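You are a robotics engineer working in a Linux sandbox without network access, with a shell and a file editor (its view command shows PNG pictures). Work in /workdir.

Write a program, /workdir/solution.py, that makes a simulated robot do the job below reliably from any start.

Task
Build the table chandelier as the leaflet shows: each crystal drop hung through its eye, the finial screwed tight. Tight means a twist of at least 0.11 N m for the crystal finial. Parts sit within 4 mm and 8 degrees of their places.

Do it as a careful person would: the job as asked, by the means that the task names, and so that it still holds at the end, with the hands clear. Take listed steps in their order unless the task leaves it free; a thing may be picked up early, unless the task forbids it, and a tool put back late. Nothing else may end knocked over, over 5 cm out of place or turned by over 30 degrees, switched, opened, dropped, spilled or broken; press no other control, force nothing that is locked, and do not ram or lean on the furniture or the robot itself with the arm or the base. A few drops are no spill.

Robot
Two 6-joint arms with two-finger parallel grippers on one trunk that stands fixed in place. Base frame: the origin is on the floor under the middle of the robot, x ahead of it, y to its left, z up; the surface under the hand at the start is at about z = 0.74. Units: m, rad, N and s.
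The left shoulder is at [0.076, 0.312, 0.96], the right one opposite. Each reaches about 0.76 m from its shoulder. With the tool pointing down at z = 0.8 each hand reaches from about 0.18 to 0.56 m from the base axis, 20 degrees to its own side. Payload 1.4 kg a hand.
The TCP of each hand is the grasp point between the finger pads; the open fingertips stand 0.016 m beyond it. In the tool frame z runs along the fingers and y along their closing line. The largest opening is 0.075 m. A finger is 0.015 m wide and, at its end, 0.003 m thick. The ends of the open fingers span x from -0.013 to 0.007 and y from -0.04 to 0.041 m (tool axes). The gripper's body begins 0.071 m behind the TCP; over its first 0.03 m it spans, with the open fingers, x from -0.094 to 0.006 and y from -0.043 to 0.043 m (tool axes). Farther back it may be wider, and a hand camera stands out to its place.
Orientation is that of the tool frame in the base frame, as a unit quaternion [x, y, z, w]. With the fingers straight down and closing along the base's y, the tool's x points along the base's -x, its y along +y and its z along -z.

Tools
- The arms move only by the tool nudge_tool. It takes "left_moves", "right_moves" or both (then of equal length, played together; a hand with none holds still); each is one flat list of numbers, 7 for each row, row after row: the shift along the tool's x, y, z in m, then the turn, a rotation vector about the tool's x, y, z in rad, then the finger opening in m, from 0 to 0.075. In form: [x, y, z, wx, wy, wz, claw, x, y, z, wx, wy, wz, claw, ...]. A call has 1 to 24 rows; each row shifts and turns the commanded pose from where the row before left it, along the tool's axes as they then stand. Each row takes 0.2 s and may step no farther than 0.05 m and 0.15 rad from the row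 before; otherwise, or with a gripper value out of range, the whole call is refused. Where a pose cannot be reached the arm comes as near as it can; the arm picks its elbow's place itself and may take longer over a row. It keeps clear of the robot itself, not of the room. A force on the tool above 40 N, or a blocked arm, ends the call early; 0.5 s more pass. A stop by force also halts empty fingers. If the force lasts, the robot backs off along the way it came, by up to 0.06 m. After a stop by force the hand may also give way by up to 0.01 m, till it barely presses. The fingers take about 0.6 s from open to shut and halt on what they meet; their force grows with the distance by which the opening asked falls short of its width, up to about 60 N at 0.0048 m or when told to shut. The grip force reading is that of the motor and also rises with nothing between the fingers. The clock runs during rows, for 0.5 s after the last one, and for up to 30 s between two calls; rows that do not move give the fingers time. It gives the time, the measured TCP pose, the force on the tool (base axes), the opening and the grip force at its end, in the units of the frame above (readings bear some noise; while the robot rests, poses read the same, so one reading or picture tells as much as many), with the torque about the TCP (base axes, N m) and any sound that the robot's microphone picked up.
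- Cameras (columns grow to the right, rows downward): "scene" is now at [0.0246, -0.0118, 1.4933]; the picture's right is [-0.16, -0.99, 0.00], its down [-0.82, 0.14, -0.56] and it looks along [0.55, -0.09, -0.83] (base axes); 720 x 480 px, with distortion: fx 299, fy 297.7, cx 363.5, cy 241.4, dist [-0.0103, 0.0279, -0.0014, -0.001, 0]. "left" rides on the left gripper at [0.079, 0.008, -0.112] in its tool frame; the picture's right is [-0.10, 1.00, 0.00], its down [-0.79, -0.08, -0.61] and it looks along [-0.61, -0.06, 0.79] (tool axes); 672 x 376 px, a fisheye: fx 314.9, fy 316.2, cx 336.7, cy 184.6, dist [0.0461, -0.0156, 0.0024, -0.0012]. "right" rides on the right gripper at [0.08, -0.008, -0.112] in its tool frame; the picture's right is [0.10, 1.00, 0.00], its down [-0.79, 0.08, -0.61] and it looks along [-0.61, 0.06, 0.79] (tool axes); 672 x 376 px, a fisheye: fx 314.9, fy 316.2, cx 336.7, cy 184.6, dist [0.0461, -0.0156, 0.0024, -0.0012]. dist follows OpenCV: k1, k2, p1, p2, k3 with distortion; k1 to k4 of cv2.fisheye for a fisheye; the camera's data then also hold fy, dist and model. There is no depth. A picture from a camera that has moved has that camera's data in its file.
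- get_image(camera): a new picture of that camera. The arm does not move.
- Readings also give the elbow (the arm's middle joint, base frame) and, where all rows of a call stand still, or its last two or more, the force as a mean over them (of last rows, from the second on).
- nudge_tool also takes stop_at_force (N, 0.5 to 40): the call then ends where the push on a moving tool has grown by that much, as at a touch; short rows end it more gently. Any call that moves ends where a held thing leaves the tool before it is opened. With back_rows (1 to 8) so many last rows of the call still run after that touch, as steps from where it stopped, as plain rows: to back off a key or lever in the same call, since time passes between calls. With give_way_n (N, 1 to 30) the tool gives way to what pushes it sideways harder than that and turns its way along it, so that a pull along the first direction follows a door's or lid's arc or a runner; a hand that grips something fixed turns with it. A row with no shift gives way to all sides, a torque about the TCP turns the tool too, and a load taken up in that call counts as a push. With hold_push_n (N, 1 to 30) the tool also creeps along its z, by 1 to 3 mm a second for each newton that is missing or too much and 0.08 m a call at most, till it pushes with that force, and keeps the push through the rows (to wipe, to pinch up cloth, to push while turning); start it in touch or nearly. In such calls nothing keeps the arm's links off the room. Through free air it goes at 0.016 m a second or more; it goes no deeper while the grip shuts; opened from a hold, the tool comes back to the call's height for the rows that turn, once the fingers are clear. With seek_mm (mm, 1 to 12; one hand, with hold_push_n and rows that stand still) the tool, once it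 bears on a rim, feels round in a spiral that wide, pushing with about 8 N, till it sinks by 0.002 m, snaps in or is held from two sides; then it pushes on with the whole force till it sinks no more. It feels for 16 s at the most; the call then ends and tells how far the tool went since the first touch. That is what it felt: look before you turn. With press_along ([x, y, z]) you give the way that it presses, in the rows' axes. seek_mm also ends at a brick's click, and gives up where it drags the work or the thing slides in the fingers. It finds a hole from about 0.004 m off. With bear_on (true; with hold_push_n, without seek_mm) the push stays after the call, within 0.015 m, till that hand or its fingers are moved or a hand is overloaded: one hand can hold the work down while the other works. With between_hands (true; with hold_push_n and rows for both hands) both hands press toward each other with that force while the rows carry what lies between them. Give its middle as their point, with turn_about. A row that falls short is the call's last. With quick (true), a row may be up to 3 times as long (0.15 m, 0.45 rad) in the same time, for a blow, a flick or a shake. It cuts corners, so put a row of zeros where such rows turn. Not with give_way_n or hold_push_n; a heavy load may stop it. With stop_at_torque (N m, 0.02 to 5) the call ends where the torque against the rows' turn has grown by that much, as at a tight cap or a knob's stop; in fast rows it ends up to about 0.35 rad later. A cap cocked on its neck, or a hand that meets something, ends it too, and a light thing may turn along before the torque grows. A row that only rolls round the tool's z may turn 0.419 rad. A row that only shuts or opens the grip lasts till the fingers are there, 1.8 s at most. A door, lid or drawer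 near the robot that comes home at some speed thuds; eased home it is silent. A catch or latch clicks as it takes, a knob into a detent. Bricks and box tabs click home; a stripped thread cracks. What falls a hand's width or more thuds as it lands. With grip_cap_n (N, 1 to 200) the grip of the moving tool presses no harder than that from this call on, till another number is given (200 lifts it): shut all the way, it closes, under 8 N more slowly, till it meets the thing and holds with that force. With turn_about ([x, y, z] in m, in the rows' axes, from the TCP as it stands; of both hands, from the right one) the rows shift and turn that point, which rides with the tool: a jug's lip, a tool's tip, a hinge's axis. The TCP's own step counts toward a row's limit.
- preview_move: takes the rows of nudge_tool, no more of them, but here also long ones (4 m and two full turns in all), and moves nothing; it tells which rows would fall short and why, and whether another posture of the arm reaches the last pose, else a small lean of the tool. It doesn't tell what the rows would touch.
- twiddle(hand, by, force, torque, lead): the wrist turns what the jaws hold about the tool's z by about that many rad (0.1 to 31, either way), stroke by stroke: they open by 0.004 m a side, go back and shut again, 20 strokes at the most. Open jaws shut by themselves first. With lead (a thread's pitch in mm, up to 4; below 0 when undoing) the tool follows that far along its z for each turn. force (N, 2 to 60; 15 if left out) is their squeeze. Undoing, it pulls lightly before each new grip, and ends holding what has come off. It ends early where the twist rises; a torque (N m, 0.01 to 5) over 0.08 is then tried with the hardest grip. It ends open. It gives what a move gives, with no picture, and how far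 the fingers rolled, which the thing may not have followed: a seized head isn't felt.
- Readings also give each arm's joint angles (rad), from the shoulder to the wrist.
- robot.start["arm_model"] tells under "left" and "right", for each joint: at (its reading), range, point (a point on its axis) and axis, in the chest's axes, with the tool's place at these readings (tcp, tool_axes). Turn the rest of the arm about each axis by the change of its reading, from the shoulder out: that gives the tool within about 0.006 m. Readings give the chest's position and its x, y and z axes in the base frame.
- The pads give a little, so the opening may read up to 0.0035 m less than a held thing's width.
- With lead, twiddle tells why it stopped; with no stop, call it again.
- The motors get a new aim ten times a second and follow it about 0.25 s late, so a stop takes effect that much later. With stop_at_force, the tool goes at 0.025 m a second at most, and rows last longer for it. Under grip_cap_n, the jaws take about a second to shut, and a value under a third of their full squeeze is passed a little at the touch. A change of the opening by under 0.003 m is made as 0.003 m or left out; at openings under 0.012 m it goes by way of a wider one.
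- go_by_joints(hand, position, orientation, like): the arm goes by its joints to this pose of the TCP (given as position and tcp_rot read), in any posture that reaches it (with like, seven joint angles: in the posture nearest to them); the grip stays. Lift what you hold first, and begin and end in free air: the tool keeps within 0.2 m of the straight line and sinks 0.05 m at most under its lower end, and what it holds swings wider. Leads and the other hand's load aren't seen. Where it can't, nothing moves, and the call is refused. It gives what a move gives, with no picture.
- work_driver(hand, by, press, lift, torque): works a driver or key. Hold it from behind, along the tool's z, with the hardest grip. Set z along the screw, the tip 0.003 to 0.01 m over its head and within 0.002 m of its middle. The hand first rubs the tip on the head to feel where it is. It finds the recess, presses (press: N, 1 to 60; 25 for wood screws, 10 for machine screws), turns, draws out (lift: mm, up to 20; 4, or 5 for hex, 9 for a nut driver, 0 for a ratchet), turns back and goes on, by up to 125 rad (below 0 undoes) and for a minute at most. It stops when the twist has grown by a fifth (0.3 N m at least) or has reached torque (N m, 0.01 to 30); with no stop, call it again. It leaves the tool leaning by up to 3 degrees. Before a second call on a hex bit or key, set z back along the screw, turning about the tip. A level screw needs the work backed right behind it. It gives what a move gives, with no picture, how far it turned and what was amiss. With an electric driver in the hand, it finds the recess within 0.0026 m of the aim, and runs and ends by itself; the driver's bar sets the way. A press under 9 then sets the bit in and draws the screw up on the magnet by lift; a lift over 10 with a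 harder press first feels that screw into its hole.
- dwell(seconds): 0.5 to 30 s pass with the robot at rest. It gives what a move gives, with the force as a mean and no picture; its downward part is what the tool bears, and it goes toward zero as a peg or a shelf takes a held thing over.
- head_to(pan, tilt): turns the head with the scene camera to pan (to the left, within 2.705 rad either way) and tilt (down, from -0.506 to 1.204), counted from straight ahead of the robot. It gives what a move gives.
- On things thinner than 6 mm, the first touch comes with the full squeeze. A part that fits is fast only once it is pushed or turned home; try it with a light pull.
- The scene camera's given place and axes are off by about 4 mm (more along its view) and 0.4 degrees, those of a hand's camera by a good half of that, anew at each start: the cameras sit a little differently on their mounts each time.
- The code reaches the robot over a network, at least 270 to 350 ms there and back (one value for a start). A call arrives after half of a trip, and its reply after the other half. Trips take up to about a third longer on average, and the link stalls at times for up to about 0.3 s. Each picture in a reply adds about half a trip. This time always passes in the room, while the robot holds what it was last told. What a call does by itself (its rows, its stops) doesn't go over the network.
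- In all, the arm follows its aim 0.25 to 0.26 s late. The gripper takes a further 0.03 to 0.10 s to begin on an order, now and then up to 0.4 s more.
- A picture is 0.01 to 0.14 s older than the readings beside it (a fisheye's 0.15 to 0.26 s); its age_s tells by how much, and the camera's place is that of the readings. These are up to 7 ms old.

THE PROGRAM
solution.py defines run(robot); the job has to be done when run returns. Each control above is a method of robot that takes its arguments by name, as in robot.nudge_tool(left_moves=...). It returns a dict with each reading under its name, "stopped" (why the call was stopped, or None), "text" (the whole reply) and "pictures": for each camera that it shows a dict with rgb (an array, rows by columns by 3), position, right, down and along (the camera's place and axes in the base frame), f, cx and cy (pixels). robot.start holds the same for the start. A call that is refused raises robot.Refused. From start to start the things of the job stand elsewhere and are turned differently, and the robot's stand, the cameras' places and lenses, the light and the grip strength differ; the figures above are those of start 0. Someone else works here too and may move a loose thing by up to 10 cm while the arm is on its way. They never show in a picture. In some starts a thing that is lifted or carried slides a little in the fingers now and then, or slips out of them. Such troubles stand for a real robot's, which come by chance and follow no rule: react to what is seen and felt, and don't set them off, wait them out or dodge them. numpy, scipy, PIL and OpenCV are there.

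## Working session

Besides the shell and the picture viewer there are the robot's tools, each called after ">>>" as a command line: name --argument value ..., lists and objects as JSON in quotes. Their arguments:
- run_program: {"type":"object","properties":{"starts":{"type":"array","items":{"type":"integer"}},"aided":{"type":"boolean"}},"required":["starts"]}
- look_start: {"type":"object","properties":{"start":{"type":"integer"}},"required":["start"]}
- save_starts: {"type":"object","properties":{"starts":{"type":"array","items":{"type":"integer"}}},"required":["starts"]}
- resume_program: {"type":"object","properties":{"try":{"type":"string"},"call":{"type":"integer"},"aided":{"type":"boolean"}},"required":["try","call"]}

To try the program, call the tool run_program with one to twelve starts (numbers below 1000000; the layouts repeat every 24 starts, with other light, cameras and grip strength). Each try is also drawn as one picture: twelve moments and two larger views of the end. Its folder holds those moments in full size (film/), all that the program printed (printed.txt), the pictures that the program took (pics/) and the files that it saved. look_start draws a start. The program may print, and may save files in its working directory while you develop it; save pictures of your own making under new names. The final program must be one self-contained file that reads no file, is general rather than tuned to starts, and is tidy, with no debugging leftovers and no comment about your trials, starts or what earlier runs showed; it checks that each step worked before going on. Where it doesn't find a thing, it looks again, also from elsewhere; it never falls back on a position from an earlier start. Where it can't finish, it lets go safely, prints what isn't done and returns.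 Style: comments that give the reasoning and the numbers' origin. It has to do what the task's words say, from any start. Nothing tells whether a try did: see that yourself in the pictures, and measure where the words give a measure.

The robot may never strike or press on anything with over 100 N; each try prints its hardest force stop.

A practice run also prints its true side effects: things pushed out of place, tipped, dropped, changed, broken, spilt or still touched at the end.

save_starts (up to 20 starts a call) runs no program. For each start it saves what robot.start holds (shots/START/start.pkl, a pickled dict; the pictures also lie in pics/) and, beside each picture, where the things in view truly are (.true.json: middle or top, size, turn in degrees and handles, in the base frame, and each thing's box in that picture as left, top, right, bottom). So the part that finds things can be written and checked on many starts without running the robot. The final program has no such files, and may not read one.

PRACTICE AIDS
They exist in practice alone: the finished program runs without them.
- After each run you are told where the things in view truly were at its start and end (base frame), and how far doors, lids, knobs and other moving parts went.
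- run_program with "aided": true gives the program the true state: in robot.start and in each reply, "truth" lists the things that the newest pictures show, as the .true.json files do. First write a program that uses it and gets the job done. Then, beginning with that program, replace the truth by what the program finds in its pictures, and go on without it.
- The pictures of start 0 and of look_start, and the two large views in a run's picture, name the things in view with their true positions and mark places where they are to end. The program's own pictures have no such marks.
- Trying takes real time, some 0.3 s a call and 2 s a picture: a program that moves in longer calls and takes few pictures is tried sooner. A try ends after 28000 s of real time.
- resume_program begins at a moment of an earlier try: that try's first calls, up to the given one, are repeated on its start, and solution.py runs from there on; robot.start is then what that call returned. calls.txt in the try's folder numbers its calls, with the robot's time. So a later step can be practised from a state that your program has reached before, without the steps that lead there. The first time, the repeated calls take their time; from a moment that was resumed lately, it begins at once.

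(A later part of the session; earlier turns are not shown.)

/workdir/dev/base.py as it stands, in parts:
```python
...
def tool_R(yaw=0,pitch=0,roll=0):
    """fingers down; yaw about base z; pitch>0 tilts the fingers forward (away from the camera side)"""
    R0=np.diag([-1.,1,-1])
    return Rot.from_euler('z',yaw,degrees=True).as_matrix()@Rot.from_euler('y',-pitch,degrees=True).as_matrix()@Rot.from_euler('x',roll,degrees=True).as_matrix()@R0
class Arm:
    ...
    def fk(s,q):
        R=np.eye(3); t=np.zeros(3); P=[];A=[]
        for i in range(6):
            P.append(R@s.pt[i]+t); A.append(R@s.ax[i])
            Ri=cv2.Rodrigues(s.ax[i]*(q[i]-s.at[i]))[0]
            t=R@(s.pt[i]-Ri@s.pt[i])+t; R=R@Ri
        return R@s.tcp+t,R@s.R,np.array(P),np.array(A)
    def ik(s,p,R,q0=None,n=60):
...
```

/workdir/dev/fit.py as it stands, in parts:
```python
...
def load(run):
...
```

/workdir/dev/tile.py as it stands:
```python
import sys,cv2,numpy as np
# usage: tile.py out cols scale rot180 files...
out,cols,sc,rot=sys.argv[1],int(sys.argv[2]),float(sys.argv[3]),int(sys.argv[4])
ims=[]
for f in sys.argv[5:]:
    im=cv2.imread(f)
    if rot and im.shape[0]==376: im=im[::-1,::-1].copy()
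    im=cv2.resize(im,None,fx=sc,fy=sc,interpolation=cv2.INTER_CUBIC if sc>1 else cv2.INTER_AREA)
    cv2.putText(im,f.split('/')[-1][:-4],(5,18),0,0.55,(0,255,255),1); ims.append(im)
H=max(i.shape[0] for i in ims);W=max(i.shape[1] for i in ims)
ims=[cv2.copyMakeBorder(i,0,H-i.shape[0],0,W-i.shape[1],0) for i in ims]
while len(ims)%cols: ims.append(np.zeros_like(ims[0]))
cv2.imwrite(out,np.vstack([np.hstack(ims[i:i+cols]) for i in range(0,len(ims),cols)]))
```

View /workdir/start0/pics/000_scene.png

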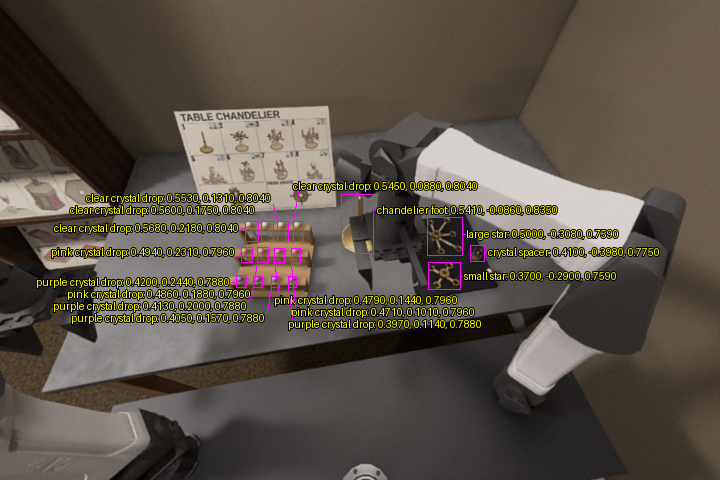

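```bash
cd /workdir; ls runs/004_start2/pics | head -40; ls runs/008_start6/pics | tail -60; cat dev/e4.py; cat shots/0/pics/000_scene.true.json | head -80
```

```text
000_left.json
000_left.png
000_right.json
000_right.png
000_scene.json
000_scene.png
002_scene.json
002_scene.png
004_left.json
004_left.png
006_left.json
006_left.png
009_left.json
009_left.png
011_left.json
011_left.png
014_left.json
014_left.png
016_left.json
016_left.png
018_left.json
018_left.png
021_left.json
021_left.png
023_left.json
023_left.png
025_left.json
025_left.png
029_right.json
029_right.png
032_right.json
032_right.png
034_right.json
034_right.png
038_right.json
038_right.png
040_right.json
040_right.png
242_left.json
242_left.png
245_left.json
245_left.png
248_left.json
248_left.png
251_left.json
251_left.png
255_left.json
255_left.png
258_left.json
258_left.png
261_left.json
261_left.png
264_right.json
264_right.png
266_left.json
266_left.png
269_right.json
269_right.png
271_left.json
271_left.png
273_right.json
273_right.png
275_left.json
275_left.png
277_right.json
277_right.png
279_left.json
279_left.png
281_right.json
281_right.png
283_left.json
283_left.png
288_left.json
288_left.png
290_left.json
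290_left.png
292_left.json
292_left.png
294_left.json
294_left.png
296_left.json
296_left.png
302_right.json
302_right.png
305_right.json
305_right.png
308_right.json
308_right.png
311_right.json
311_right.png
316_right.json
316_right.png
319_right.json
319_right.png
322_right.json
322_right.png
326_right.json
326_right.png
def run(robot):
    import sys
    sys.stdout=open('out.txt','w')
    e=Ex(robot)
    rng=np.random.default_rng(1)
    arms={h:Arm(robot.start['arm_model'][h],np.array(robot.start['chest position'])) for h in ('left','right')}
    SH={'left':np.array([0.06,0.3,0]),'right':np.array([0.06,-0.3,0])}
    def az(h,p): d=np.array(p)-SH[h]; return np.degrees(np.arctan2(d[1],d[0]))
    def lp(h,target,dist,pitch,dyaw=0,up=0,roll=0):
        R=tool_R(az(h,target)+dyaw,pitch,roll)
        al=R@unit([-0.61+up,0,0.79]); cam=np.array(target)-dist*al
        return cam-R@np.array([0.079,0,-0.112]),R
    def look(h,*a,**k):
        p,R=lp(h,*a,**k); e.go(h,p,R); e.call('dwell',seconds=0.8); e.pic(h)
    G=np.array([[0,0.04,0.016],[0,-0.04,0.016],[0.1,0,-0.1],[-0.094,0.045,-0.07],[-0.094,-0.045,-0.07],[0,0.045,-0.07],[0,-0.045,-0.07],[-0.044,0,-0.2]])
    try:
        e.go('right',[0.22,-0.55,1.0],tool_R(-45,0))
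        e.go('left',[0.22,0.53,1.0],tool_R(45,0))
        e.call('head_to',pan=-0.1,tilt=0.95)
        r=e.call('get_image',camera='scene')
        T={}
        for t in r['truth']: T.setdefault(t['name'],[]).append(t['centre'])
        T={k:np.mean(v,0) for k,v in T.items()}
        ls,ss,foot,rack,sp=T['large star'],T['small star'],T['chandelier foot'],T['pink crystal drop'],T['crystal spacer']
        for h,tg,zmin in (('right',(ls+ss)/2,0.835),('left',rack,0.875)):
            a=arms[h]; n=0; q=a.at
            e.go(h,[0.33,SH[h][1],0.97],tool_R(0,10))
            while n<36:
                p,R=lp(h,tg+rng.normal(0,0.01,3)*[1,1,0],rng.uniform(0.22,0.36),rng.uniform(-20,45),rng.uniform(-95,95),rng.uniform(0.15,0.4),rng.uniform(-15,15))
                qq,err=a.ik(p,R,q)
                if err>1e-4 or (qq<a.range[:,0]+0.08).any() or (qq>a.range[:,1]-0.08).any(): continue
                p0,R0=e.cmd[h]; rv=Rot.from_matrix(R0.T@R).as_rotvec(); ok=np.linalg.norm(rv)<1.3
                for s in np.linspace(0,1,8):
                    W=G@(R0@Rot.from_rotvec(rv*s).as_matrix()).T+p0+(p-p0)*s
                    if W[:,2].min()<zmin or W[:,0].max()>0.66 or np.hypot(*(W-foot)[:,:2].T).min()<0.1: ok=False
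                if not ok: continue
                e.go(h,p,R); e.call('dwell',seconds=1.0); e.pic(h); n+=1; q=qq
            e.go(h,[0.3,SH[h][1]*1.4,0.98],tool_R(0,10))
        print('closeups')
        for w in (0.05,0.03,0.018,0.008,0.0):
            e.w={'left':w,'right':w}
            e.go('right',*e.cmd['right'],n=5); e.pic('right')
            e.go('left',*e.cmd['left'],n=5); e.pic('left')
        e.w={'left':0.075,'right':0.075}
        e.go('right',[0.33,-0.09,1.0],tool_R(0,0))
        e.go('left',[0.33,0.07,1.05],tool_R(-90,40)); e.call('dwell',seconds=0.8); e.pic('left')
        e.go('right',[0.33,-0.09,1.0],tool_R(-60,0)); e.pic('left')
        e.go('right',[0.33,-0.09,1.0],tool_R(-90,0)); e.pic('left')
        e.go('right',[0.33,-0.09,1.0],tool_R(0,0),w=0.018); e.pic('left')
        e.go('right',[0.33,-0.09,1.0],tool_R(70,0),w=0.018); e.pic('left')
        e.go('left',[0.25,0.45,1.0],tool_R(0,0))
        e.go('right',[0.33,-0.2,1.0],tool_R(0,10),w=0.075)
        top=foot*[1,1,0]+[0,0,0.92]
        look('right',top,0.17,30,up=0); look('right',top,0.12,50,up=0); look('right',top-[0,0,0.05],0.13,55,up=0)
        look('right',top-[0,0,0.05],0.22,55,up=0)
        e.go('right',[0.33,-0.2,1.0],tool_R(0,10),w=0.075)
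        look('right',ss,0.17,0,up=0); look('right',ss,0.18,30,up=0); look('right',ss,0.16,-15,up=0.1)
        e.go('right',[0.38,-0.3,0.9],tool_R(0,10),w=0.075)
        look('right',sp,0.16,25,up=0,dyaw=10)
    finally: dump(); sys.stdout.flush(); sys.stdout=sys.__stdout__
{"time_s": 0.0, "things": [{"name": "chandelier foot", "centre": [0.541, -0.086, 0.835], "size": [0.12, 0.12, 0.191], "yaw": -37.0, "tilt": 0, "foot_top_z": [0.74, 0.931], "box": [341, 194, 373, 253]}, {"name": "large star", "centre": [0.5, -0.308, 0.759], "size": [0.172, 0.172, 0.018], "yaw": -45.0, "tilt": 0, "foot_top_z": [0.75, 0.768], "box": [427, 217, 462, 255]}, {"name": "crystal spacer", "centre": [0.41, -0.398, 0.775], "size": [0.029, 0.029, 0.05], "yaw": -90.0, "tilt": 0, "foot_top_z": [0.75, 0.8], "box": [470, 245, 484, 261]}, {"name": "small star", "centre": [0.37, -0.29, 0.759], "size": [0.096, 0.096, 0.018], "yaw": -45.0, "tilt": 0, "foot_top_z": [0.75, 0.768], "box": [428, 262, 460, 289]}, {"name": "clear crystal drop", "centre": [0.568, 0.218, 0.804], "size": [0.018, 0.018, 0.088], "yaw": -100.0, "tilt": 0, "foot_top_z": [0.76, 0.847], "box": [245, 221, 258, 241]}, {"name": "clear crystal drop", "centre": [0.56, 0.175, 0.804], "size": [0.018, 0.018, 0.088], "yaw": -100.0, "tilt": 0, "foot_top_z": [0.76, 0.847], "box": [261, 221, 273, 241]}, {"name": "clear crystal drop", "centre": [0.553, 0.131, 0.804], "size": [0.018, 0.018, 0.088], "yaw": -100.0, "tilt": 0, "foot_top_z": [0.76, 0.847], "box": [277, 221, 288, 241]}, {"name": "clear crystal drop", "centre": [0.545, 0.088, 0.804], "size": [0.018, 0.018, 0.088], "yaw": -100.0, "tilt": 0, "foot_top_z": [0.76, 0.847], "box": [293, 221, 303, 241]}, {"name": "pink crystal drop", "centre": [0.494, 0.231, 0.796], "size": [0.018, 0.018, 0.072],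 "yaw": -100.0, "tilt": 0, "foot_top_z": [0.76, 0.831], "box": [241, 247, 252, 262]}, {"name": "pink crystal drop", "centre": [0.486, 0.188, 0.796], "size": [0.018, 0.018, 0.072], "yaw": -100.0, "tilt": 0, "foot_top_z": [0.76, 0.831], "box": [257, 247, 268, 262]}, {"name": "pink crystal drop", "centre": [0.479, 0.144, 0.796], "size": [0.018, 0.018, 0.072], "yaw": -100.0, "tilt": 0, "foot_top_z": [0.76, 0.831], "box": [274, 248, 284, 262]}, {"name": "pink crystal drop", "centre": [0.471, 0.101, 0.796], "size": [0.018, 0.018, 0.072], "yaw": -100.0, "tilt": 0, "foot_top_z": [0.76, 0.831], "box": [291, 248, 300, 263]}, {"name": "purple crystal drop", "centre": [0.42, 0.244, 0.788], "size": [0.018, 0.018, 0.055], "yaw": -100.0, "tilt": 0, "foot_top_z": [0.76, 0.815], "box": [236, 275, 246, 287]}, {"name": "purple crystal drop", "centre": [0.413, 0.2, 0.788], "size": [0.018, 0.018, 0.055], "yaw": -100.0, "tilt": 0, "foot_top_z": [0.76, 0.815], "box": [253, 276, 262, 287]}, {"name": "purple crystal drop", "centre": [0.405, 0.157, 0.788], "size": [0.018, 0.018, 0.055], "yaw": -100.0, "tilt": 0, "foot_top_z": [0.76, 0.815], "box": [271, 276, 279, 287]}, {"name": "purple crystal drop", "centre": [0.397, 0.114, 0.788], "size": [0.018, 0.018, 0.055], "yaw": -100.0, "tilt": 0, "foot_top_z": [0.76, 0.815], "box": [288, 276, 296, 287]}]}
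```

```bash
cd /workdir; P=runs/008_start6/pics; python dev/tile.py view/a.png 3 0.9 1 $P/302_right.png $P/305_right.png $P/311_right.png $P/316_right.png $P/319_right.png $P/326_right.png $P/273_right.png $P/288_left.png $P/251_left.png; P=runs/004_start2/pics; python dev/tile.py view/b.png 2 1.2 1 $P/009_left.png $P/011_left.png $P/014_left.png $P/021_left.png $P/023_left.png $P/025_left.png
```

```text
(no output)
```

View /workdir/view/a.png

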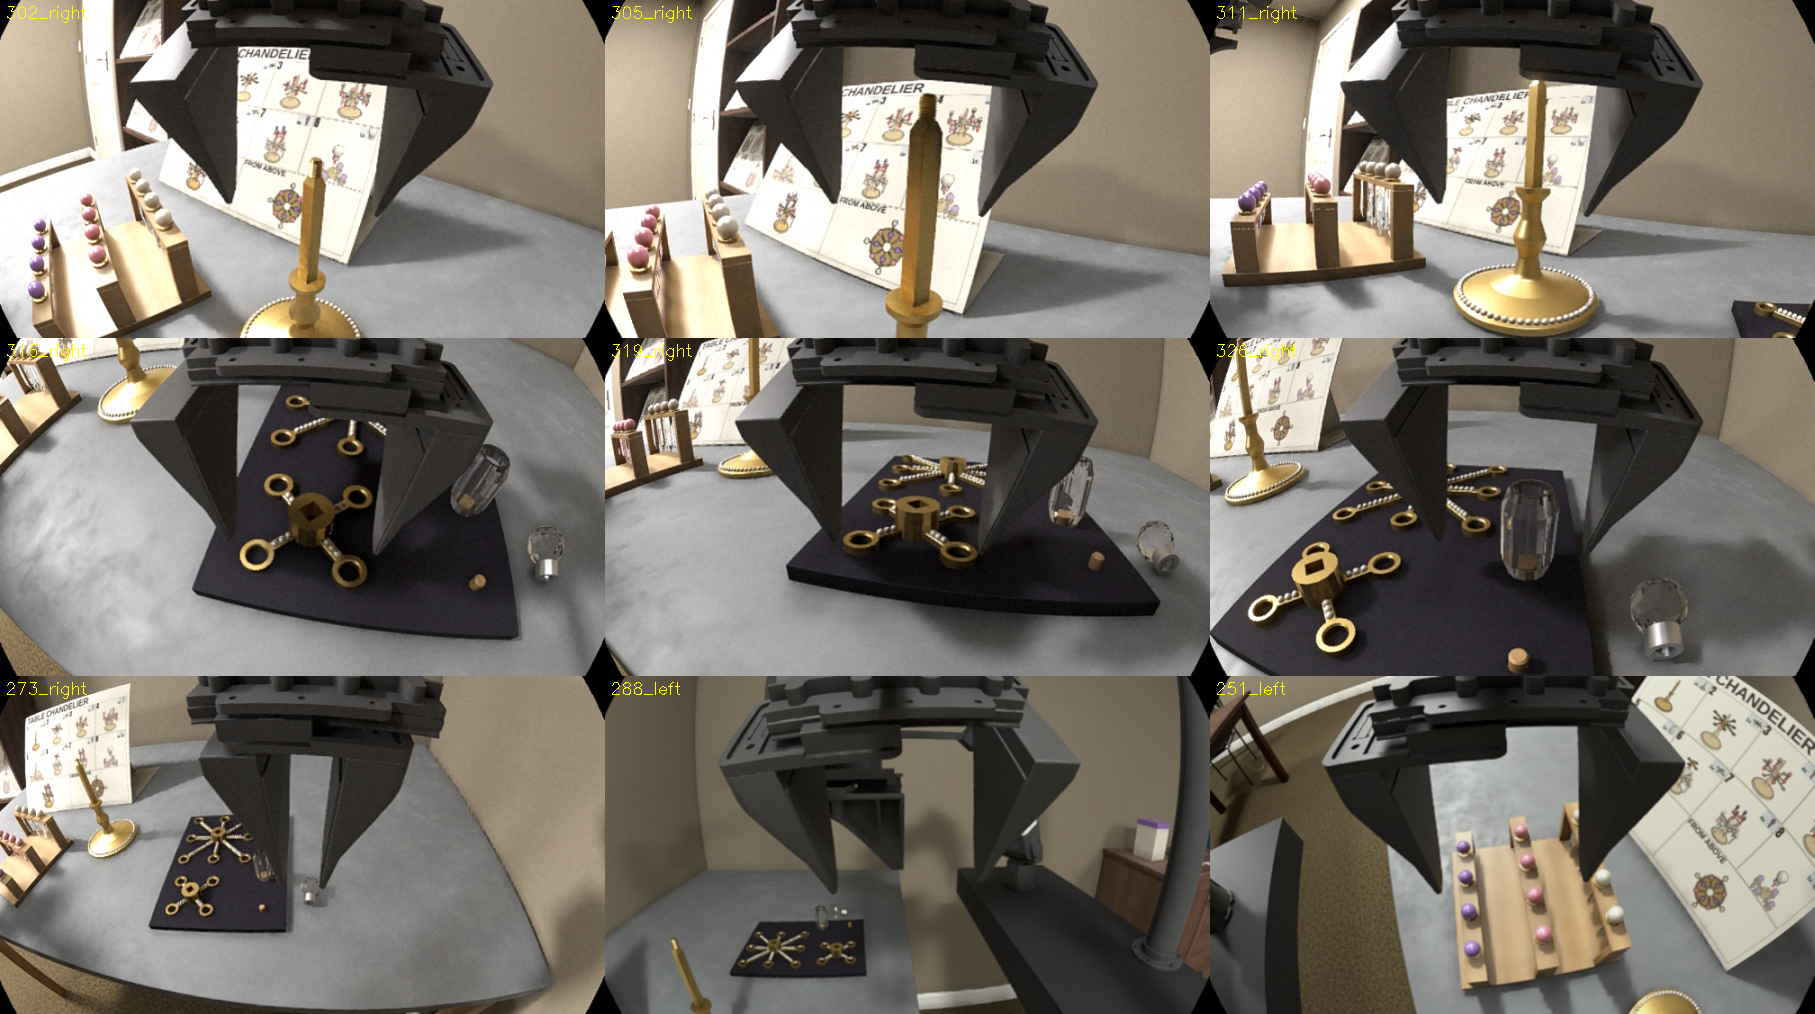

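View /workdir/view/b.png

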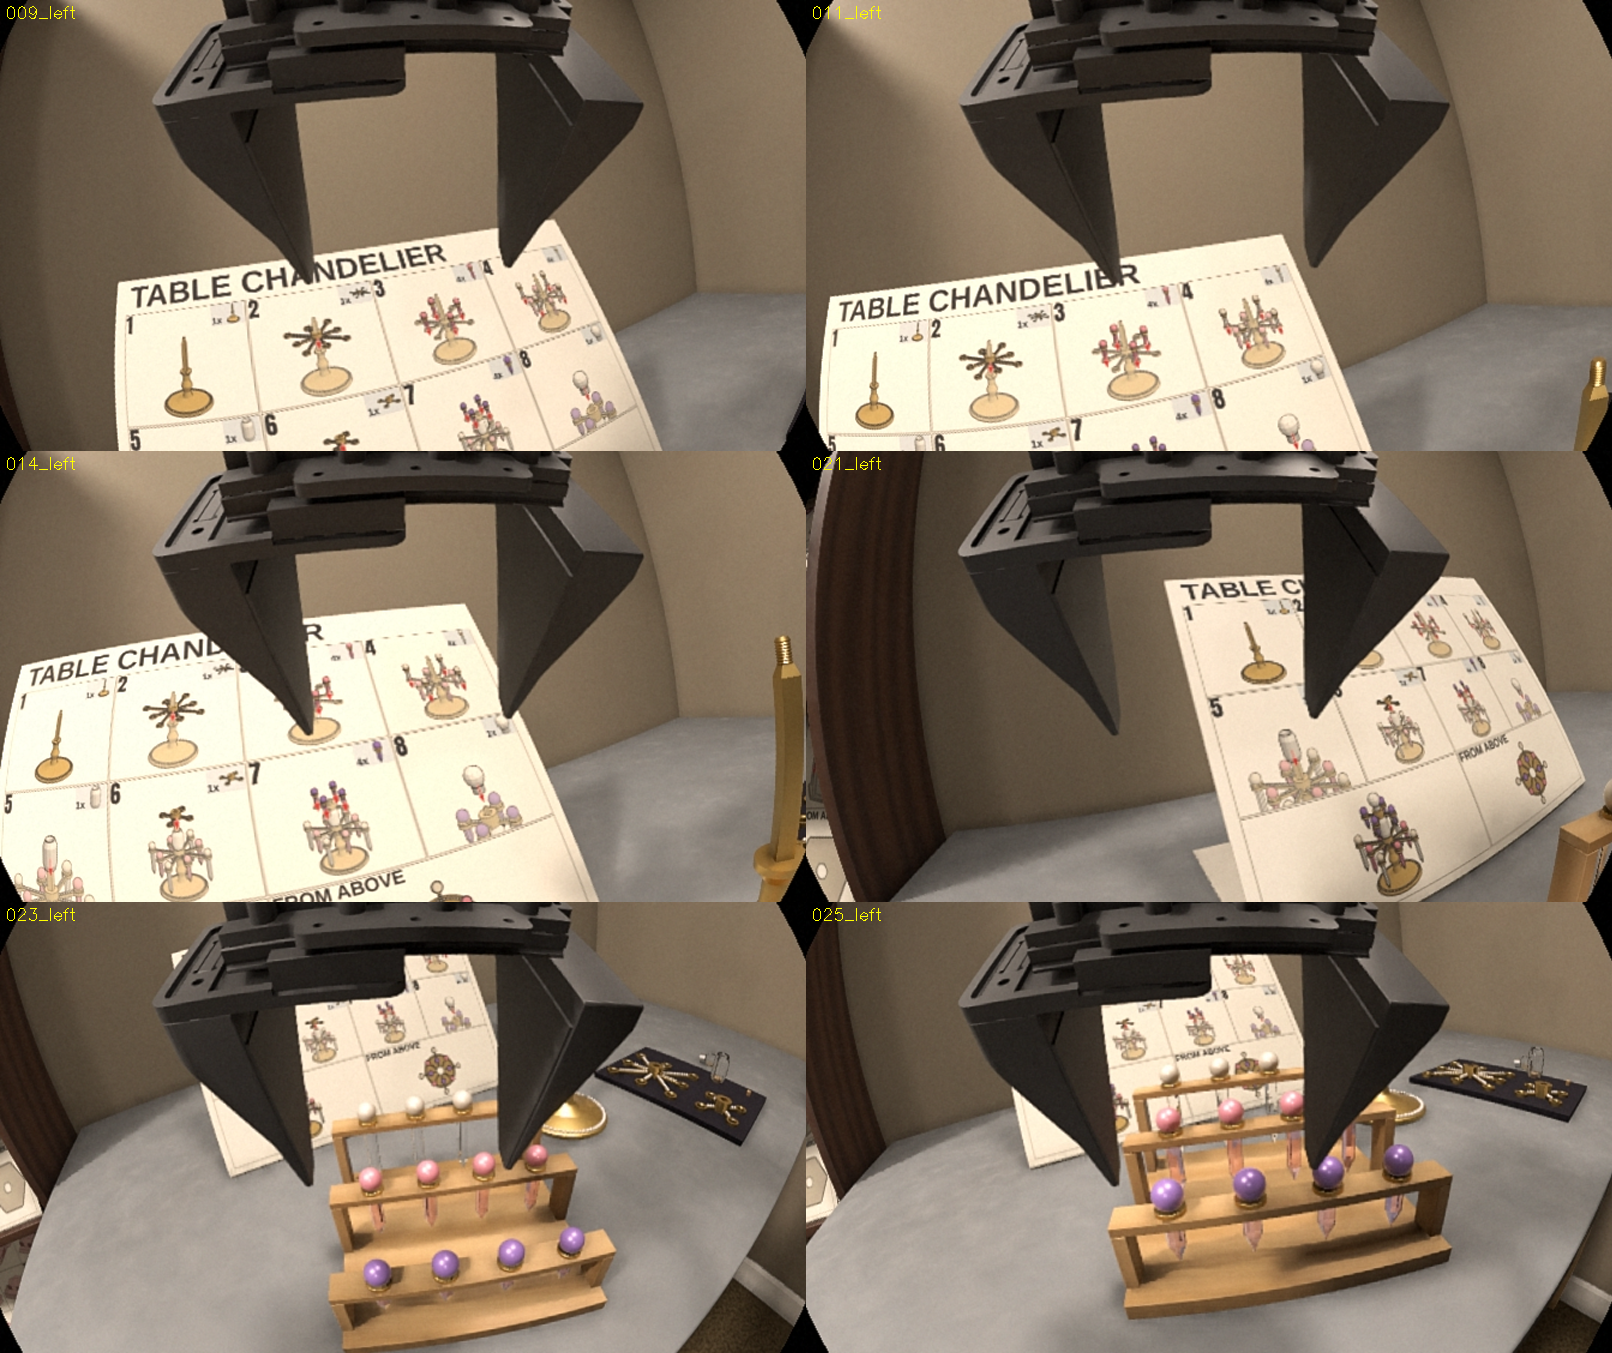

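```bash
cd /workdir; cat dev/e2.py; head -c 5000 runs/005_start2/printed.txt; python - <<'E'
import pickle
s=pickle.load(open('shots/0/start.pkl','rb'))
print({k:v for k,v in s['pictures']['left'].items() if k!='rgb'})
print(s['arm_model']['right'])
print([k for k in s])
E
```

```text
def run(robot):
    e=Ex(robot)
    rng=np.random.default_rng(0)
    arms={h:Arm(robot.start['arm_model'][h],np.array(robot.start['chest position'])) for h in ('left','right')}
    rec=[]
    try:
        for h,p,R in (('right',[0.42,-0.25,0.95],tool_R(10,20)),('left',[0.5,0.35,0.98],tool_R(-10,50))):
            a=arms[h]; p=np.array(p)
            r=e.call('go_by_joints',hand=h,position=list(p),orientation=list(Rot.from_matrix(R).as_quat()))
            print(r['text'])
            e.cmd[h]=(p,R)
            q0,_=a.ik(p,R)
            seq=[0,0,0]+list(np.arange(0.01,0.081,0.01))+list(np.arange(0.07,-0.081,-0.01))+list(np.arange(-0.078,-0.06,0.002))+[-0.04,-0.02,0,0.002,0.004,0.006,0.008,0.009,0.01,0.011,0.012,0.012,0.012]
            sg=np.array([1,1,1,1,1,1.])
            for d in seq:
                q=q0+sg*d
                pp,RR,_,_=a.fk(q)
                r=e.go(h,pp,RR,quiet=True)
                qm,_=a.ik(*pose_of(r,h),q)
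                rec.append((h,q,qm))
                print(h,round(r['t'],1),'%.3f'%d,np.round((qm-q0)*1e3,1),np.round((qm-q)*1e3,1),r[h+'_wrist_force'],r[h+'_torque'])
            for i in range(12):
                q=q0+rng.uniform(-0.1,0.1,6)
                pp,RR,_,_=a.fk(q)
                qp=qm
                r=e.go(h,pp,RR,quiet=True,n=1+2*(i%2))
                qm,_=a.ik(*pose_of(r,h),q)
                r=e.call('dwell',seconds=1.0)
                qn,_=a.ik(*pose_of(r,h),q)
                print(h,'rand',np.round((q-qp)*1e3),np.round((qm-q)*1e3,1),np.round((qn-qm)*1e3,1))
    finally: dump()
t: 1.1
left_position: [0.2649, 0.4607, 0.9685]
left_tcp_rot: [-0.006, 1.0, 0.001, -0.005]
left_wrist_force: [0.1, 0.6, -0.4]
left_torque: [0.01, -0.01, -0.05]
left_gripper_width: 0.0751
left_gripper_force: 0.0
left_joint angles: [-0.571, 0.101, 0.0, 1.768, 1.281, 1.578, -0.559]
left_elbow: [0.0992, 0.3249, 1.223]
right_position: [0.4117, -0.2511, 0.9561]
right_tcp_rot: [-0.057, 0.985, 0.017, 0.16]
right_wrist_force: [-0.1, 0.2, 1.7]
right_torque: [-0.03, 0.07, -0.03]
right_gripper_width: 0.0751
right_gripper_force: 0.0
right_joint angles: [0.131, 0.188, 0.0, 1.707, 0.923, 1.56, 0.017]
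right_elbow: [0.1291, -0.291, 1.2191]
chest position: [-0.0001, -0.0001, 0.9598]
chest axes: [[1.0, 0.0, 0.0], [0.0, 1.0, 0.0], [0.0, 0.0, 1.0]]
head pan, tilt: [-0.154, 0.852]
right 2.2 0.000 [ -4.4 -10.  -15.7  17.7   3.5   8.8] [ -4.4 -10.  -15.7  17.7   3.5   8.8] [-1.3, -0.5, 1.7] [-0.05, 0.05, -0.09]
right 3.2 0.000 [ -4.5  -8.6 -17.4  19.9   3.4   8.8] [ -4.5  -8.6 -17.4  19.9   3.4   8.8] [-1.6, -0.3, 1.0] [-0.02, 0.1, -0.05]
right 4.2 0.000 [ -4.2  -8.5 -17.1  19.5   3.5   9.1] [ -4.2  -8.5 -17.1  19.5   3.5   9.1] [0.0, 0.7, 2.1] [-0.02, 0.05, -0.06]
right 5.3 0.010 [ 4.2 -7.2 -1.4 14.7  2.4  9.6] [ -5.8 -17.2 -11.4   4.7  -7.6  -0.4] [-0.2, -0.8, 2.8] [0.01, 0.03, 0.04]
right 6.3 0.020 [13.7  3.   9.5 14.   8.9 10.1] [ -6.3 -17.  -10.5  -6.  -11.1  -9.9] [0.7, -1.7, 2.2] [0.0, 0.0, 0.04]
right 7.3 0.030 [25.2 14.9 13.2 19.3 18.7 18.3] [ -4.8 -15.1 -16.8 -10.7 -11.3 -11.7] [0.6, 0.0, 2.0] [0.01, -0.05, 0.08]
right 8.4 0.040 [34.6 23.4 27.1 29.9 29.1 28.8] [ -5.4 -16.6 -12.9 -10.1 -10.9 -11.2] [0.1, -0.9, 2.3] [0.04, -0.05, 0.04]
right 9.4 0.050 [42.3 33.8 34.9 38.7 36.8 36.2] [ -7.7 -16.2 -15.1 -11.3 -13.2 -13.8] [-0.1, -1.2, 1.8] [0.03, -0.07, 0.07]
right 10.4 0.060 [54.7 43.6 44.  51.2 48.6 47.9] [ -5.3 -16.4 -16.   -8.8 -11.4 -12.1] [-0.3, 0.1, 1.8] [0.05, -0.03, 0.05]
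right 11.5 0.070 [65.  56.1 54.7 63.6 56.9 58.5] [ -5.  -13.9 -15.3  -6.4 -13.1 -11.5] [-0.4, 0.0, 1.3] [0.02, -0.03, 0.04]
right 12.5 0.080 [77.1 65.3 64.3 73.3 71.8 72.3] [ -2.9 -14.7 -15.7  -6.7  -8.2  -7.7] [-0.9, -0.5, 1.3] [0.03, -0.05, 0.05]
right 13.5 0.070 [72.4 64.9 65.1 72.6 71.4 71.6] [ 2.4 -5.1 -4.9  2.6  1.4  1.6] [-0.1, 0.0, 1.4] [0.0, 0.01, -0.03]
right 14.6 0.060 [66.7 64.5 65.1 68.8 69.4 72. ] [ 6.7  4.5  5.1  8.8  9.4 12. ] [0.0, 0.8, -1.2] [-0.04, 0.06, 0.0]
right 15.6 0.050 [55.8 64.2 61.  65.6 60.6 61.5] [ 5.8 14.2 11.  15.6 10.6 11.5] [-1.5, 0.4, -1.9] [-0.03, 0.03, -0.06]
right 16.6 0.040 [45.2 65.  52.2 58.3 50.3 51.4] [ 5.2 25.  12.2 18.3 10.3 11.4] [0.2, 1.4, -2.2] [0.03, 0.06, -0.05]
right 17.7 0.030 [35.9 51.9 48.  42.4 43.6 41.8] [ 5.9 21.9 18.  12.4 13.6 11.8] [0.0, 0.7, -2.3] [-0.03, 0.05, -0.07]
right 18.7 0.020 [24.8 41.7 36.9 32.4 29.8 31.7] [ 4.8 21.7 16.9 12.4  9.8 11.7] [-0.2, 1.1, -1.8] [-0.07, 0.04, -0.07]
right 19.8 0.010 [15.1 34.6 24.1 25.1 19.4 22.9] [ 5.1 24.6 14.1 15.1  9.4 12.9] [-0.3, 0.5, -3.0] [-0.06, 0.04, -0.06]
right 20.8 0.000 [ 4.3 23.  17.1 15.  10.2 13. ] [ 4.3 23.  17.1 15.  10.2 13. ] [0.2, 0.4, -1.8] [-0.03, 0.08, -0.08]
right 21.8 -0.010 [-7.2 10.   8.7  1.6  0.9  4.7] [ 2.8 20.  18.7 11.6 10.9 14.7] [-0.6, 0.9, -2.0] [-0.04, 0.05, -0.03]
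right 22.9 -0.020 [-14.4   5.2  -7.1  -2.1 -10.1 -10.9] [ 5.6 25.2 12.9 17.9  9.9  9.1] [-0.5, 1.1, -2.0] [-0.05, 0.05, -0.05]
right 23.9 -0.030 [-25.9 -11.4  -8.6 -16.6 -20.8 -18.4] [ 4.1 18.6 21.4 13.4  9.2 11.6] [0.0, 0.5, -1.8] [-0.02, 0.08, -0.05]
right 24.9 -0.040 [-33.4 -19.8 -21.5 -26.2 -29.5 -26.3] [ 6.6 20.2 18.5 13.8 10.5 13.7] [-0.3, 0.4, -1.0] [-0.02, 0.1, -0.04]
right 26.2 -0.050 [-45.7 -26.2 -35.6 -33.8 -38.6 -38.4] [ 4.3 23.8 14.4 16.2 11.4 11.6] [0.2, 0.3, -1.8] [-0.02, 0.1, -0.05]
right 27.2 -0.060 [-53.7 -36.3 -46.6 -40.9 -48.4 -45.9] [ 6.3 23.7 13.4 19.1 11.6 14.1] [-0.7, 0.6, -1.5] [-0.02, 0.07, -0.04]
right 28.5 -0.070 [-66.3 -48.7 -53.8 -55.6 -62.1 -61. ] [ 3.7 21.3 16.2 14.4  7.9  9. ] [1.4, 0.4, -2.3] [-0.03, 0.1, -0.07]
right 29.5 -0.080 [-73.  -58.2 -59.5 -64.6 -66.4 -68.2] [ 7.  21.8 20.5 15.4 13.6 11.8] [-0.3, 0.1, -1.9] [-0.02, 0.09, -0.08]
right 30.5 -0.078 [-73.8 -59.8 -62.2 -70.4 -67.  -68.6] [ 4.2 18.2 15.8  7.6 11.   9.4] [2.0, 1.1, -1.5] [-0.01, 0.08, -0.03]
right 31.6 -0.076 [-72.6 -61.7 -59.7 -73.7 -64.6 -68.1] [ 3.4 14.3 16.3  2.3 11.4  7.9] [0.7, 0.9, -1.5] [-0.01, 0.08, -0.03]
right 32.6 -0.074 [-72.3 -61.7 -60.1 -73.3 -64.4 -67.9] [ 1.7 12.3 13.9  0.7  9.6  6.1] [-1.6, 0.1, -2.3] [0.02, 0.02, -0.03]
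right 33.6 -0.072 [-72.  -61.6 -60.5 -72.9 -64.3 -67.7] [-0.  10.4 11.5 -0.9  7.7  4.3] [1.6, 0.3, -0.5] [-0.03, 0.04, -0.07]
right 34.7 -0.070 [-71.5 -60.8 -61.7 -72.4 -68.4 -68. ] [-1.5  9.2  8.3 -2.4  1.6  2. ] [1.4, 0.1, -0.4] [0.0, 0.02, -0.06]
right 35.7 -0.068 [-69.3 -61.5 -61.8 -71.7 -65.8 -68.6] [-1.3  6.5  6.2 -3.7  2.2 -0.6] [0.2, -0.2, -1.2] [0.02, -0.01, 0.01]
right 36.8 -0.066 [-68.4 -61.4 -61.9 -71.7 -65.4 -67.9] [-2.4  4.6  4.1 -5.7  0.6 -1.9] [0.9, -1.6, -0.8] [-0.02, -0.01, 0.01]
right 37.8 -0.064 [-6{'position': array([0.1728, 0.4817, 1.081 ]), 'right': array([0.0828, 0.9966, 0.0041]), 'down': array([ 0.7963, -0.0686,  0.601 ]), 'along': array([ 0.5992, -0.0466, -0.7992]), 'f': 314.9, 'cx': 336.7, 'cy': 184.6, 'fy': 316.2, 'dist': array([ 0.0461, -0.0156,  0.0024, -0.0012]), 'model': 'fisheye', 'age_s': 0.188}
{'at': [0.70459, 0.16354, 0.0, 1.46817, 1.51006, 1.56382, 0.69132], 'range': [[-2.58309, 3.01942], [-1.53589, 2.05949], [0.0, 0.0], [0.03491, 3.05433], [-1.53589, 1.53589], [0.03491, 3.10669], [-2.05949, 2.05949]], 'point': [[0.06, -0.3, -0.0409], [0.0752, -0.287, 0.0], [0.0752, -0.287, 0.0], [0.108, -0.2592, 0.2605], [0.2971, -0.0984, 0.3054], [0.3272, -0.0729, 0.2314], [0.2969, -0.0983, 0.1961]], 'axis': [[0.0, 0.0, 1.0], [-0.6477, 0.7619, 0.0], [0.0, 0.0, 0.0], [-0.6477, 0.7619, 0.0], [-0.6477, 0.7619, 0.0], [-0.7619, -0.6477, 0.0002], [-0.0047, 0.0052, -1.0]], 'slides': [False, False, False, False, False, False, False], 'tcp': [0.2523, -0.0982, 0.0654], 'tool_axes': [[-0.9999, -0.0133, 0.0046], [-0.0132, 0.9999, 0.0052], [-0.0047, 0.0052, -1.0]]}
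['stopped', 'text', 't', 'left_position', 'left_tcp_rot', 'left_wrist_force', 'left_torque', 'left_gripper_width', 'left_gripper_force', 'left_joint angles', 'left_elbow', 'right_position', 'right_tcp_rot', 'right_wrist_force', 'right_torque', 'right_gripper_width', 'right_gripper_force', 'right_joint angles', 'right_elbow', 'chest position', 'chest axes', 'head pan, tilt', 'pictures', 'arm_model']
```

```bash
cd /workdir; python - <<'E'
import pickle,sys
sys.path.insert(0,'dev')
from base import *
np.set_printoptions(linewidth=200,suppress=True,precision=1)
L=pickle.load(open('runs/005_start2/log.pkl','rb'))
st=L[0][2]; h='right'
a=Arm(st['arm_model'][h],np.array(st['chest position']))
p=np.array([0.42,-0.25,0.95]);R=tool_R(10,20); q0,_=a.ik(p,R)
seq=[0,0,0]+list(np.arange(0.01,0.081,0.01))+list(np.arange(0.07,-0.081,-0.01))+list(np.arange(-0.078,-0.06,0.002))+[-0.04,-0.02,0,0.002,0.004,0.006,0.008,0.009,0.01,0.011,0.012,0.012,0.012]
for d,(n,k,r) in zip(seq,L[2:]):
    q=np.array(r[h+'_joint angles'])[[0,1,3,4,5,6]]
    pp,RR,_,_=a.fk(q)
    print('%.3f'%d,(q-q0)*1e3,(q-q0-d)*1e3,(pp-r[h+'_position'])*1e3)
E
```

```text
0.000 [ -5.7 -10.1 -16.2  16.6   2.1   9.5] [ -5.7 -10.1 -16.2  16.6   2.1   9.5] [ 0.4 -0.1  0.2]
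0.000 [ -5.7 -10.1 -14.2  16.6   2.1   9.5] [ -5.7 -10.1 -14.2  16.6   2.1   9.5] [-0.  -0.2 -0.3]
0.000 [ -5.7 -10.1 -14.2  16.6   2.1   9.5] [ -5.7 -10.1 -14.2  16.6   2.1   9.5] [-0.  -0.3 -0.2]
0.010 [ 4.3 -8.1 -0.2 13.6  4.1  9.5] [ -5.7 -18.1 -10.2   3.6  -5.9  -0.5] [-0.  -0.3 -0. ]
0.020 [13.3  2.9  9.8 13.6  9.1  9.5] [ -6.7 -17.1 -10.2  -6.4 -10.9 -10.5] [ 0.1 -0.2 -0. ]
0.030 [24.3 14.9 14.8 16.6 16.1 18.5] [ -5.7 -15.1 -15.2 -13.4 -13.9 -11.5] [ 0.2  0.2 -0.4]
0.040 [32.3 23.9 28.8 27.6 29.1 26.5] [ -7.7 -16.1 -11.2 -12.4 -10.9 -13.5] [ 0.2 -0.9 -0.6]
0.050 [43.3 35.9 34.8 39.6 37.1 37.5] [ -6.7 -14.1 -15.2 -10.4 -12.9 -12.5] [-0.3  0.3 -0.7]
0.060 [55.3 42.9 46.8 48.6 49.1 47.5] [ -4.7 -17.1 -13.2 -11.4 -10.9 -12.5] [-0.2  0.1 -0.5]
0.070 [64.3 54.9 56.8 60.6 56.1 58.5] [ -5.7 -15.1 -13.2  -9.4 -13.9 -11.5] [ 0.2 -0.1 -0.1]
0.080 [76.3 65.9 65.8 70.6 72.1 70.5] [ -3.7 -14.1 -14.2  -9.4  -7.9  -9.5] [ 0.2 -0.4 -0.6]
0.070 [72.3 65.9 65.8 70.6 72.1 72.5] [ 2.3 -4.1 -4.2  0.6  2.1  2.5] [ 0.3 -0.1 -0.5]
0.060 [65.3 63.9 65.8 67.6 69.1 72.5] [ 5.3  3.9  5.8  7.6  9.1 12.5] [ 0.2 -0.3 -0. ]
0.050 [55.3 63.9 61.8 63.6 62.1 61.5] [ 5.3 13.9 11.8 13.6 12.1 11.5] [ 0.4 -0.4 -0.1]
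0.040 [45.3 63.9 53.8 57.6 49.1 51.5] [ 5.3 23.9 13.8 17.6  9.1 11.5] [-0.3  0.2 -0. ]
0.030 [36.3 52.9 46.8 43.6 44.1 40.5] [ 6.3 22.9 16.8 13.6 14.1 10.5] [ 0.  0. -0.]
0.020 [24.3 42.9 35.8 32.6 29.1 30.5] [ 4.3 22.9 15.8 12.6  9.1 10.5] [ 0.2 -0.1 -0.1]
0.010 [15.3 31.9 27.8 23.6 20.1 23.5] [ 5.3 21.9 17.8 13.6 10.1 13.5] [-0.6 -0.1 -0.1]
0.000 [ 3.3 23.9 16.8 15.6  9.1 12.5] [ 3.3 23.9 16.8 15.6  9.1 12.5] [-0.  -0.2 -0.2]
-0.010 [-7.7  9.9  7.8  1.6 -0.9  4.5] [ 2.3 19.9 17.8 11.6  9.1 14.5] [0.2 0.1 0.3]
-0.020 [-14.7   3.9  -6.2  -4.4  -9.9  -9.5] [ 5.3 23.9 13.8 15.6 10.1 10.5] [ 0.3 -0.1  0.3]
-0.030 [-26.7 -11.1  -7.2 -16.4 -21.9 -20.5] [ 3.3 18.9 22.8 13.6  8.1  9.5] [-0.4 -0.3 -0.5]
-0.040 [-33.7 -20.1 -20.2 -28.4 -26.9 -27.5] [ 6.3 19.9 19.8 11.6 13.1 12.5] [ 0.3 -0.6 -0.2]
-0.050 [-45.7 -27.1 -34.2 -35.4 -37.9 -37.5] [ 4.3 22.9 15.8 14.6 12.1 12.5] [ 0.  -0.1 -0. ]
-0.060 [-54.7 -37.1 -44.2 -42.4 -47.9 -46.5] [ 5.3 22.9 15.8 17.6 12.1 13.5] [-0.2 -0.5 -0.4]
-0.070 [-66.7 -48.1 -54.2 -54.4 -63.9 -62.5] [ 3.3 21.9 15.8 15.6  6.1  7.5] [-0.2  0.1 -0.2]
-0.080 [-73.7 -57.1 -60.2 -63.4 -66.9 -67.5] [ 6.3 22.9 19.8 16.6 13.1 12.5] [-0.1 -0.1 -0.3]
-0.078 [-73.7 -60.1 -61.2 -70.4 -66.9 -69.5] [ 4.3 17.9 16.8  7.6 11.1  8.5] [-0.2 -0.  -0.2]
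-0.076 [-73.7 -60.1 -61.2 -72.4 -65.9 -69.5] [ 2.3 15.9 14.8  3.6 10.1  6.5] [ 0.1 -0.3 -0.2]
-0.074 [-71.7 -60.1 -61.2 -72.4 -66.9 -69.5] [ 2.3 13.9 12.8  1.6  7.1  4.5] [ 0.1  0.6 -0.3]
-0.072 [-71.7 -60.1 -61.2 -72.4 -66.9 -69.5] [ 0.3 11.9 10.8 -0.4  5.1  2.5] [ 0.1  0.5 -0.4]
-0.070 [-70.7 -60.1 -61.2 -72.4 -66.9 -67.5] [-0.7  9.9  8.8 -2.4  3.1  2.5] [-0.1  0.1 -0.5]
-0.068 [-68.7 -60.1 -61.2 -72.4 -65.9 -67.5] [-0.7  7.9  6.8 -4.4  2.1  0.5] [ 0.1  0.3 -0.7]
-0.066 [-68.7 -60.1 -61.2 -72.4 -65.9 -67.5] [-2.7  5.9  4.8 -6.4  0.1 -1.5] [ 0.1 -0.  -0.7]
-0.064 [-68.7 -60.1 -61.2 -70.4 -65.9 -67.5] [-4.7  3.9  2.8 -6.4 -1.9 -3.5] [-0.3 -0.1 -0.7]
-0.062 [-68.7 -60.1 -61.2 -70.4 -65.9 -67.5] [-6.7  1.9  0.8 -8.4 -3.9 -5.5] [-0.2 -0.2 -0.6]
-0.040 [-42.7 -57.1 -53.2 -58.4 -51.9 -53.5] [ -2.7 -17.1 -13.2 -18.4 -11.9 -13.5] [ 0.   0.1 -0.1]
-0.020 [-23.7 -36.1 -30.2 -35.4 -32.9 -32.5] [ -3.7 -16.1 -10.2 -15.4 -12.9 -12.5] [0.2 0.2 0.4]
0.000 [ -2.7 -15.1 -11.2 -16.4  -9.9 -11.5] [ -2.7 -15.1 -11.2 -16.4  -9.9 -11.5] [ 0.1 -0.2 -0.5]
0.002 [ -2.7 -10.1 -11.2  -5.4  -4.9  -4.5] [ -4.7 -12.1 -13.2  -7.4  -6.9  -6.5] [ 0.2 -0.2  0.2]
0.004 [ -2.7 -10.1  -9.2  -5.4  -4.9  -4.5] [ -6.7 -14.1 -13.2  -9.4  -8.9  -8.5] [ 0.  -0.3  0.1]
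0.006 [ -0.7 -10.1  -4.2  -4.4  -0.9  -2.5] [ -6.7 -16.1 -10.2 -10.4  -6.9  -8.5] [-0.  -0.2  0. ]
0.008 [ -0.7 -10.1   2.8  -4.4  -0.9  -1.5] [ -8.7 -18.1  -5.2 -12.4  -8.9  -9.5] [ 0.1 -0.3 -0.3]
0.009 [ 3.3 -8.1  2.8 -4.4  1.1 -2.5] [ -5.7 -17.1  -6.2 -13.4  -7.9 -11.5] [ 0.3 -0.  -0. ]
0.010 [ 4.3 -6.1  2.8 -2.4  2.1  0.5] [ -5.7 -16.1  -7.2 -12.4  -7.9  -9.5] [0.2 0.  0.1]
0.011 [ 6.3 -6.1  2.8 -2.4  2.1  2.5] [ -4.7 -17.1  -8.2 -13.4  -8.9  -8.5] [0.3 0.1 0.4]
0.012 [ 6.3 -6.1  4.8 -2.4  2.1  2.5] [ -5.7 -18.1  -7.2 -14.4  -9.9  -9.5] [-0.1  0.  -0. ]
0.012 [ 6.3 -4.1  4.8 -2.4  2.1  2.5] [ -5.7 -16.1  -7.2 -14.4  -9.9  -9.5] [-0.1  0.  -0.6]
0.012 [ 6.3 -4.1  4.8 -2.4  2.1  2.5] [ -5.7 -16.1  -7.2 -14.4  -9.9  -9.5] [ 0.   0.  -0.5]
```

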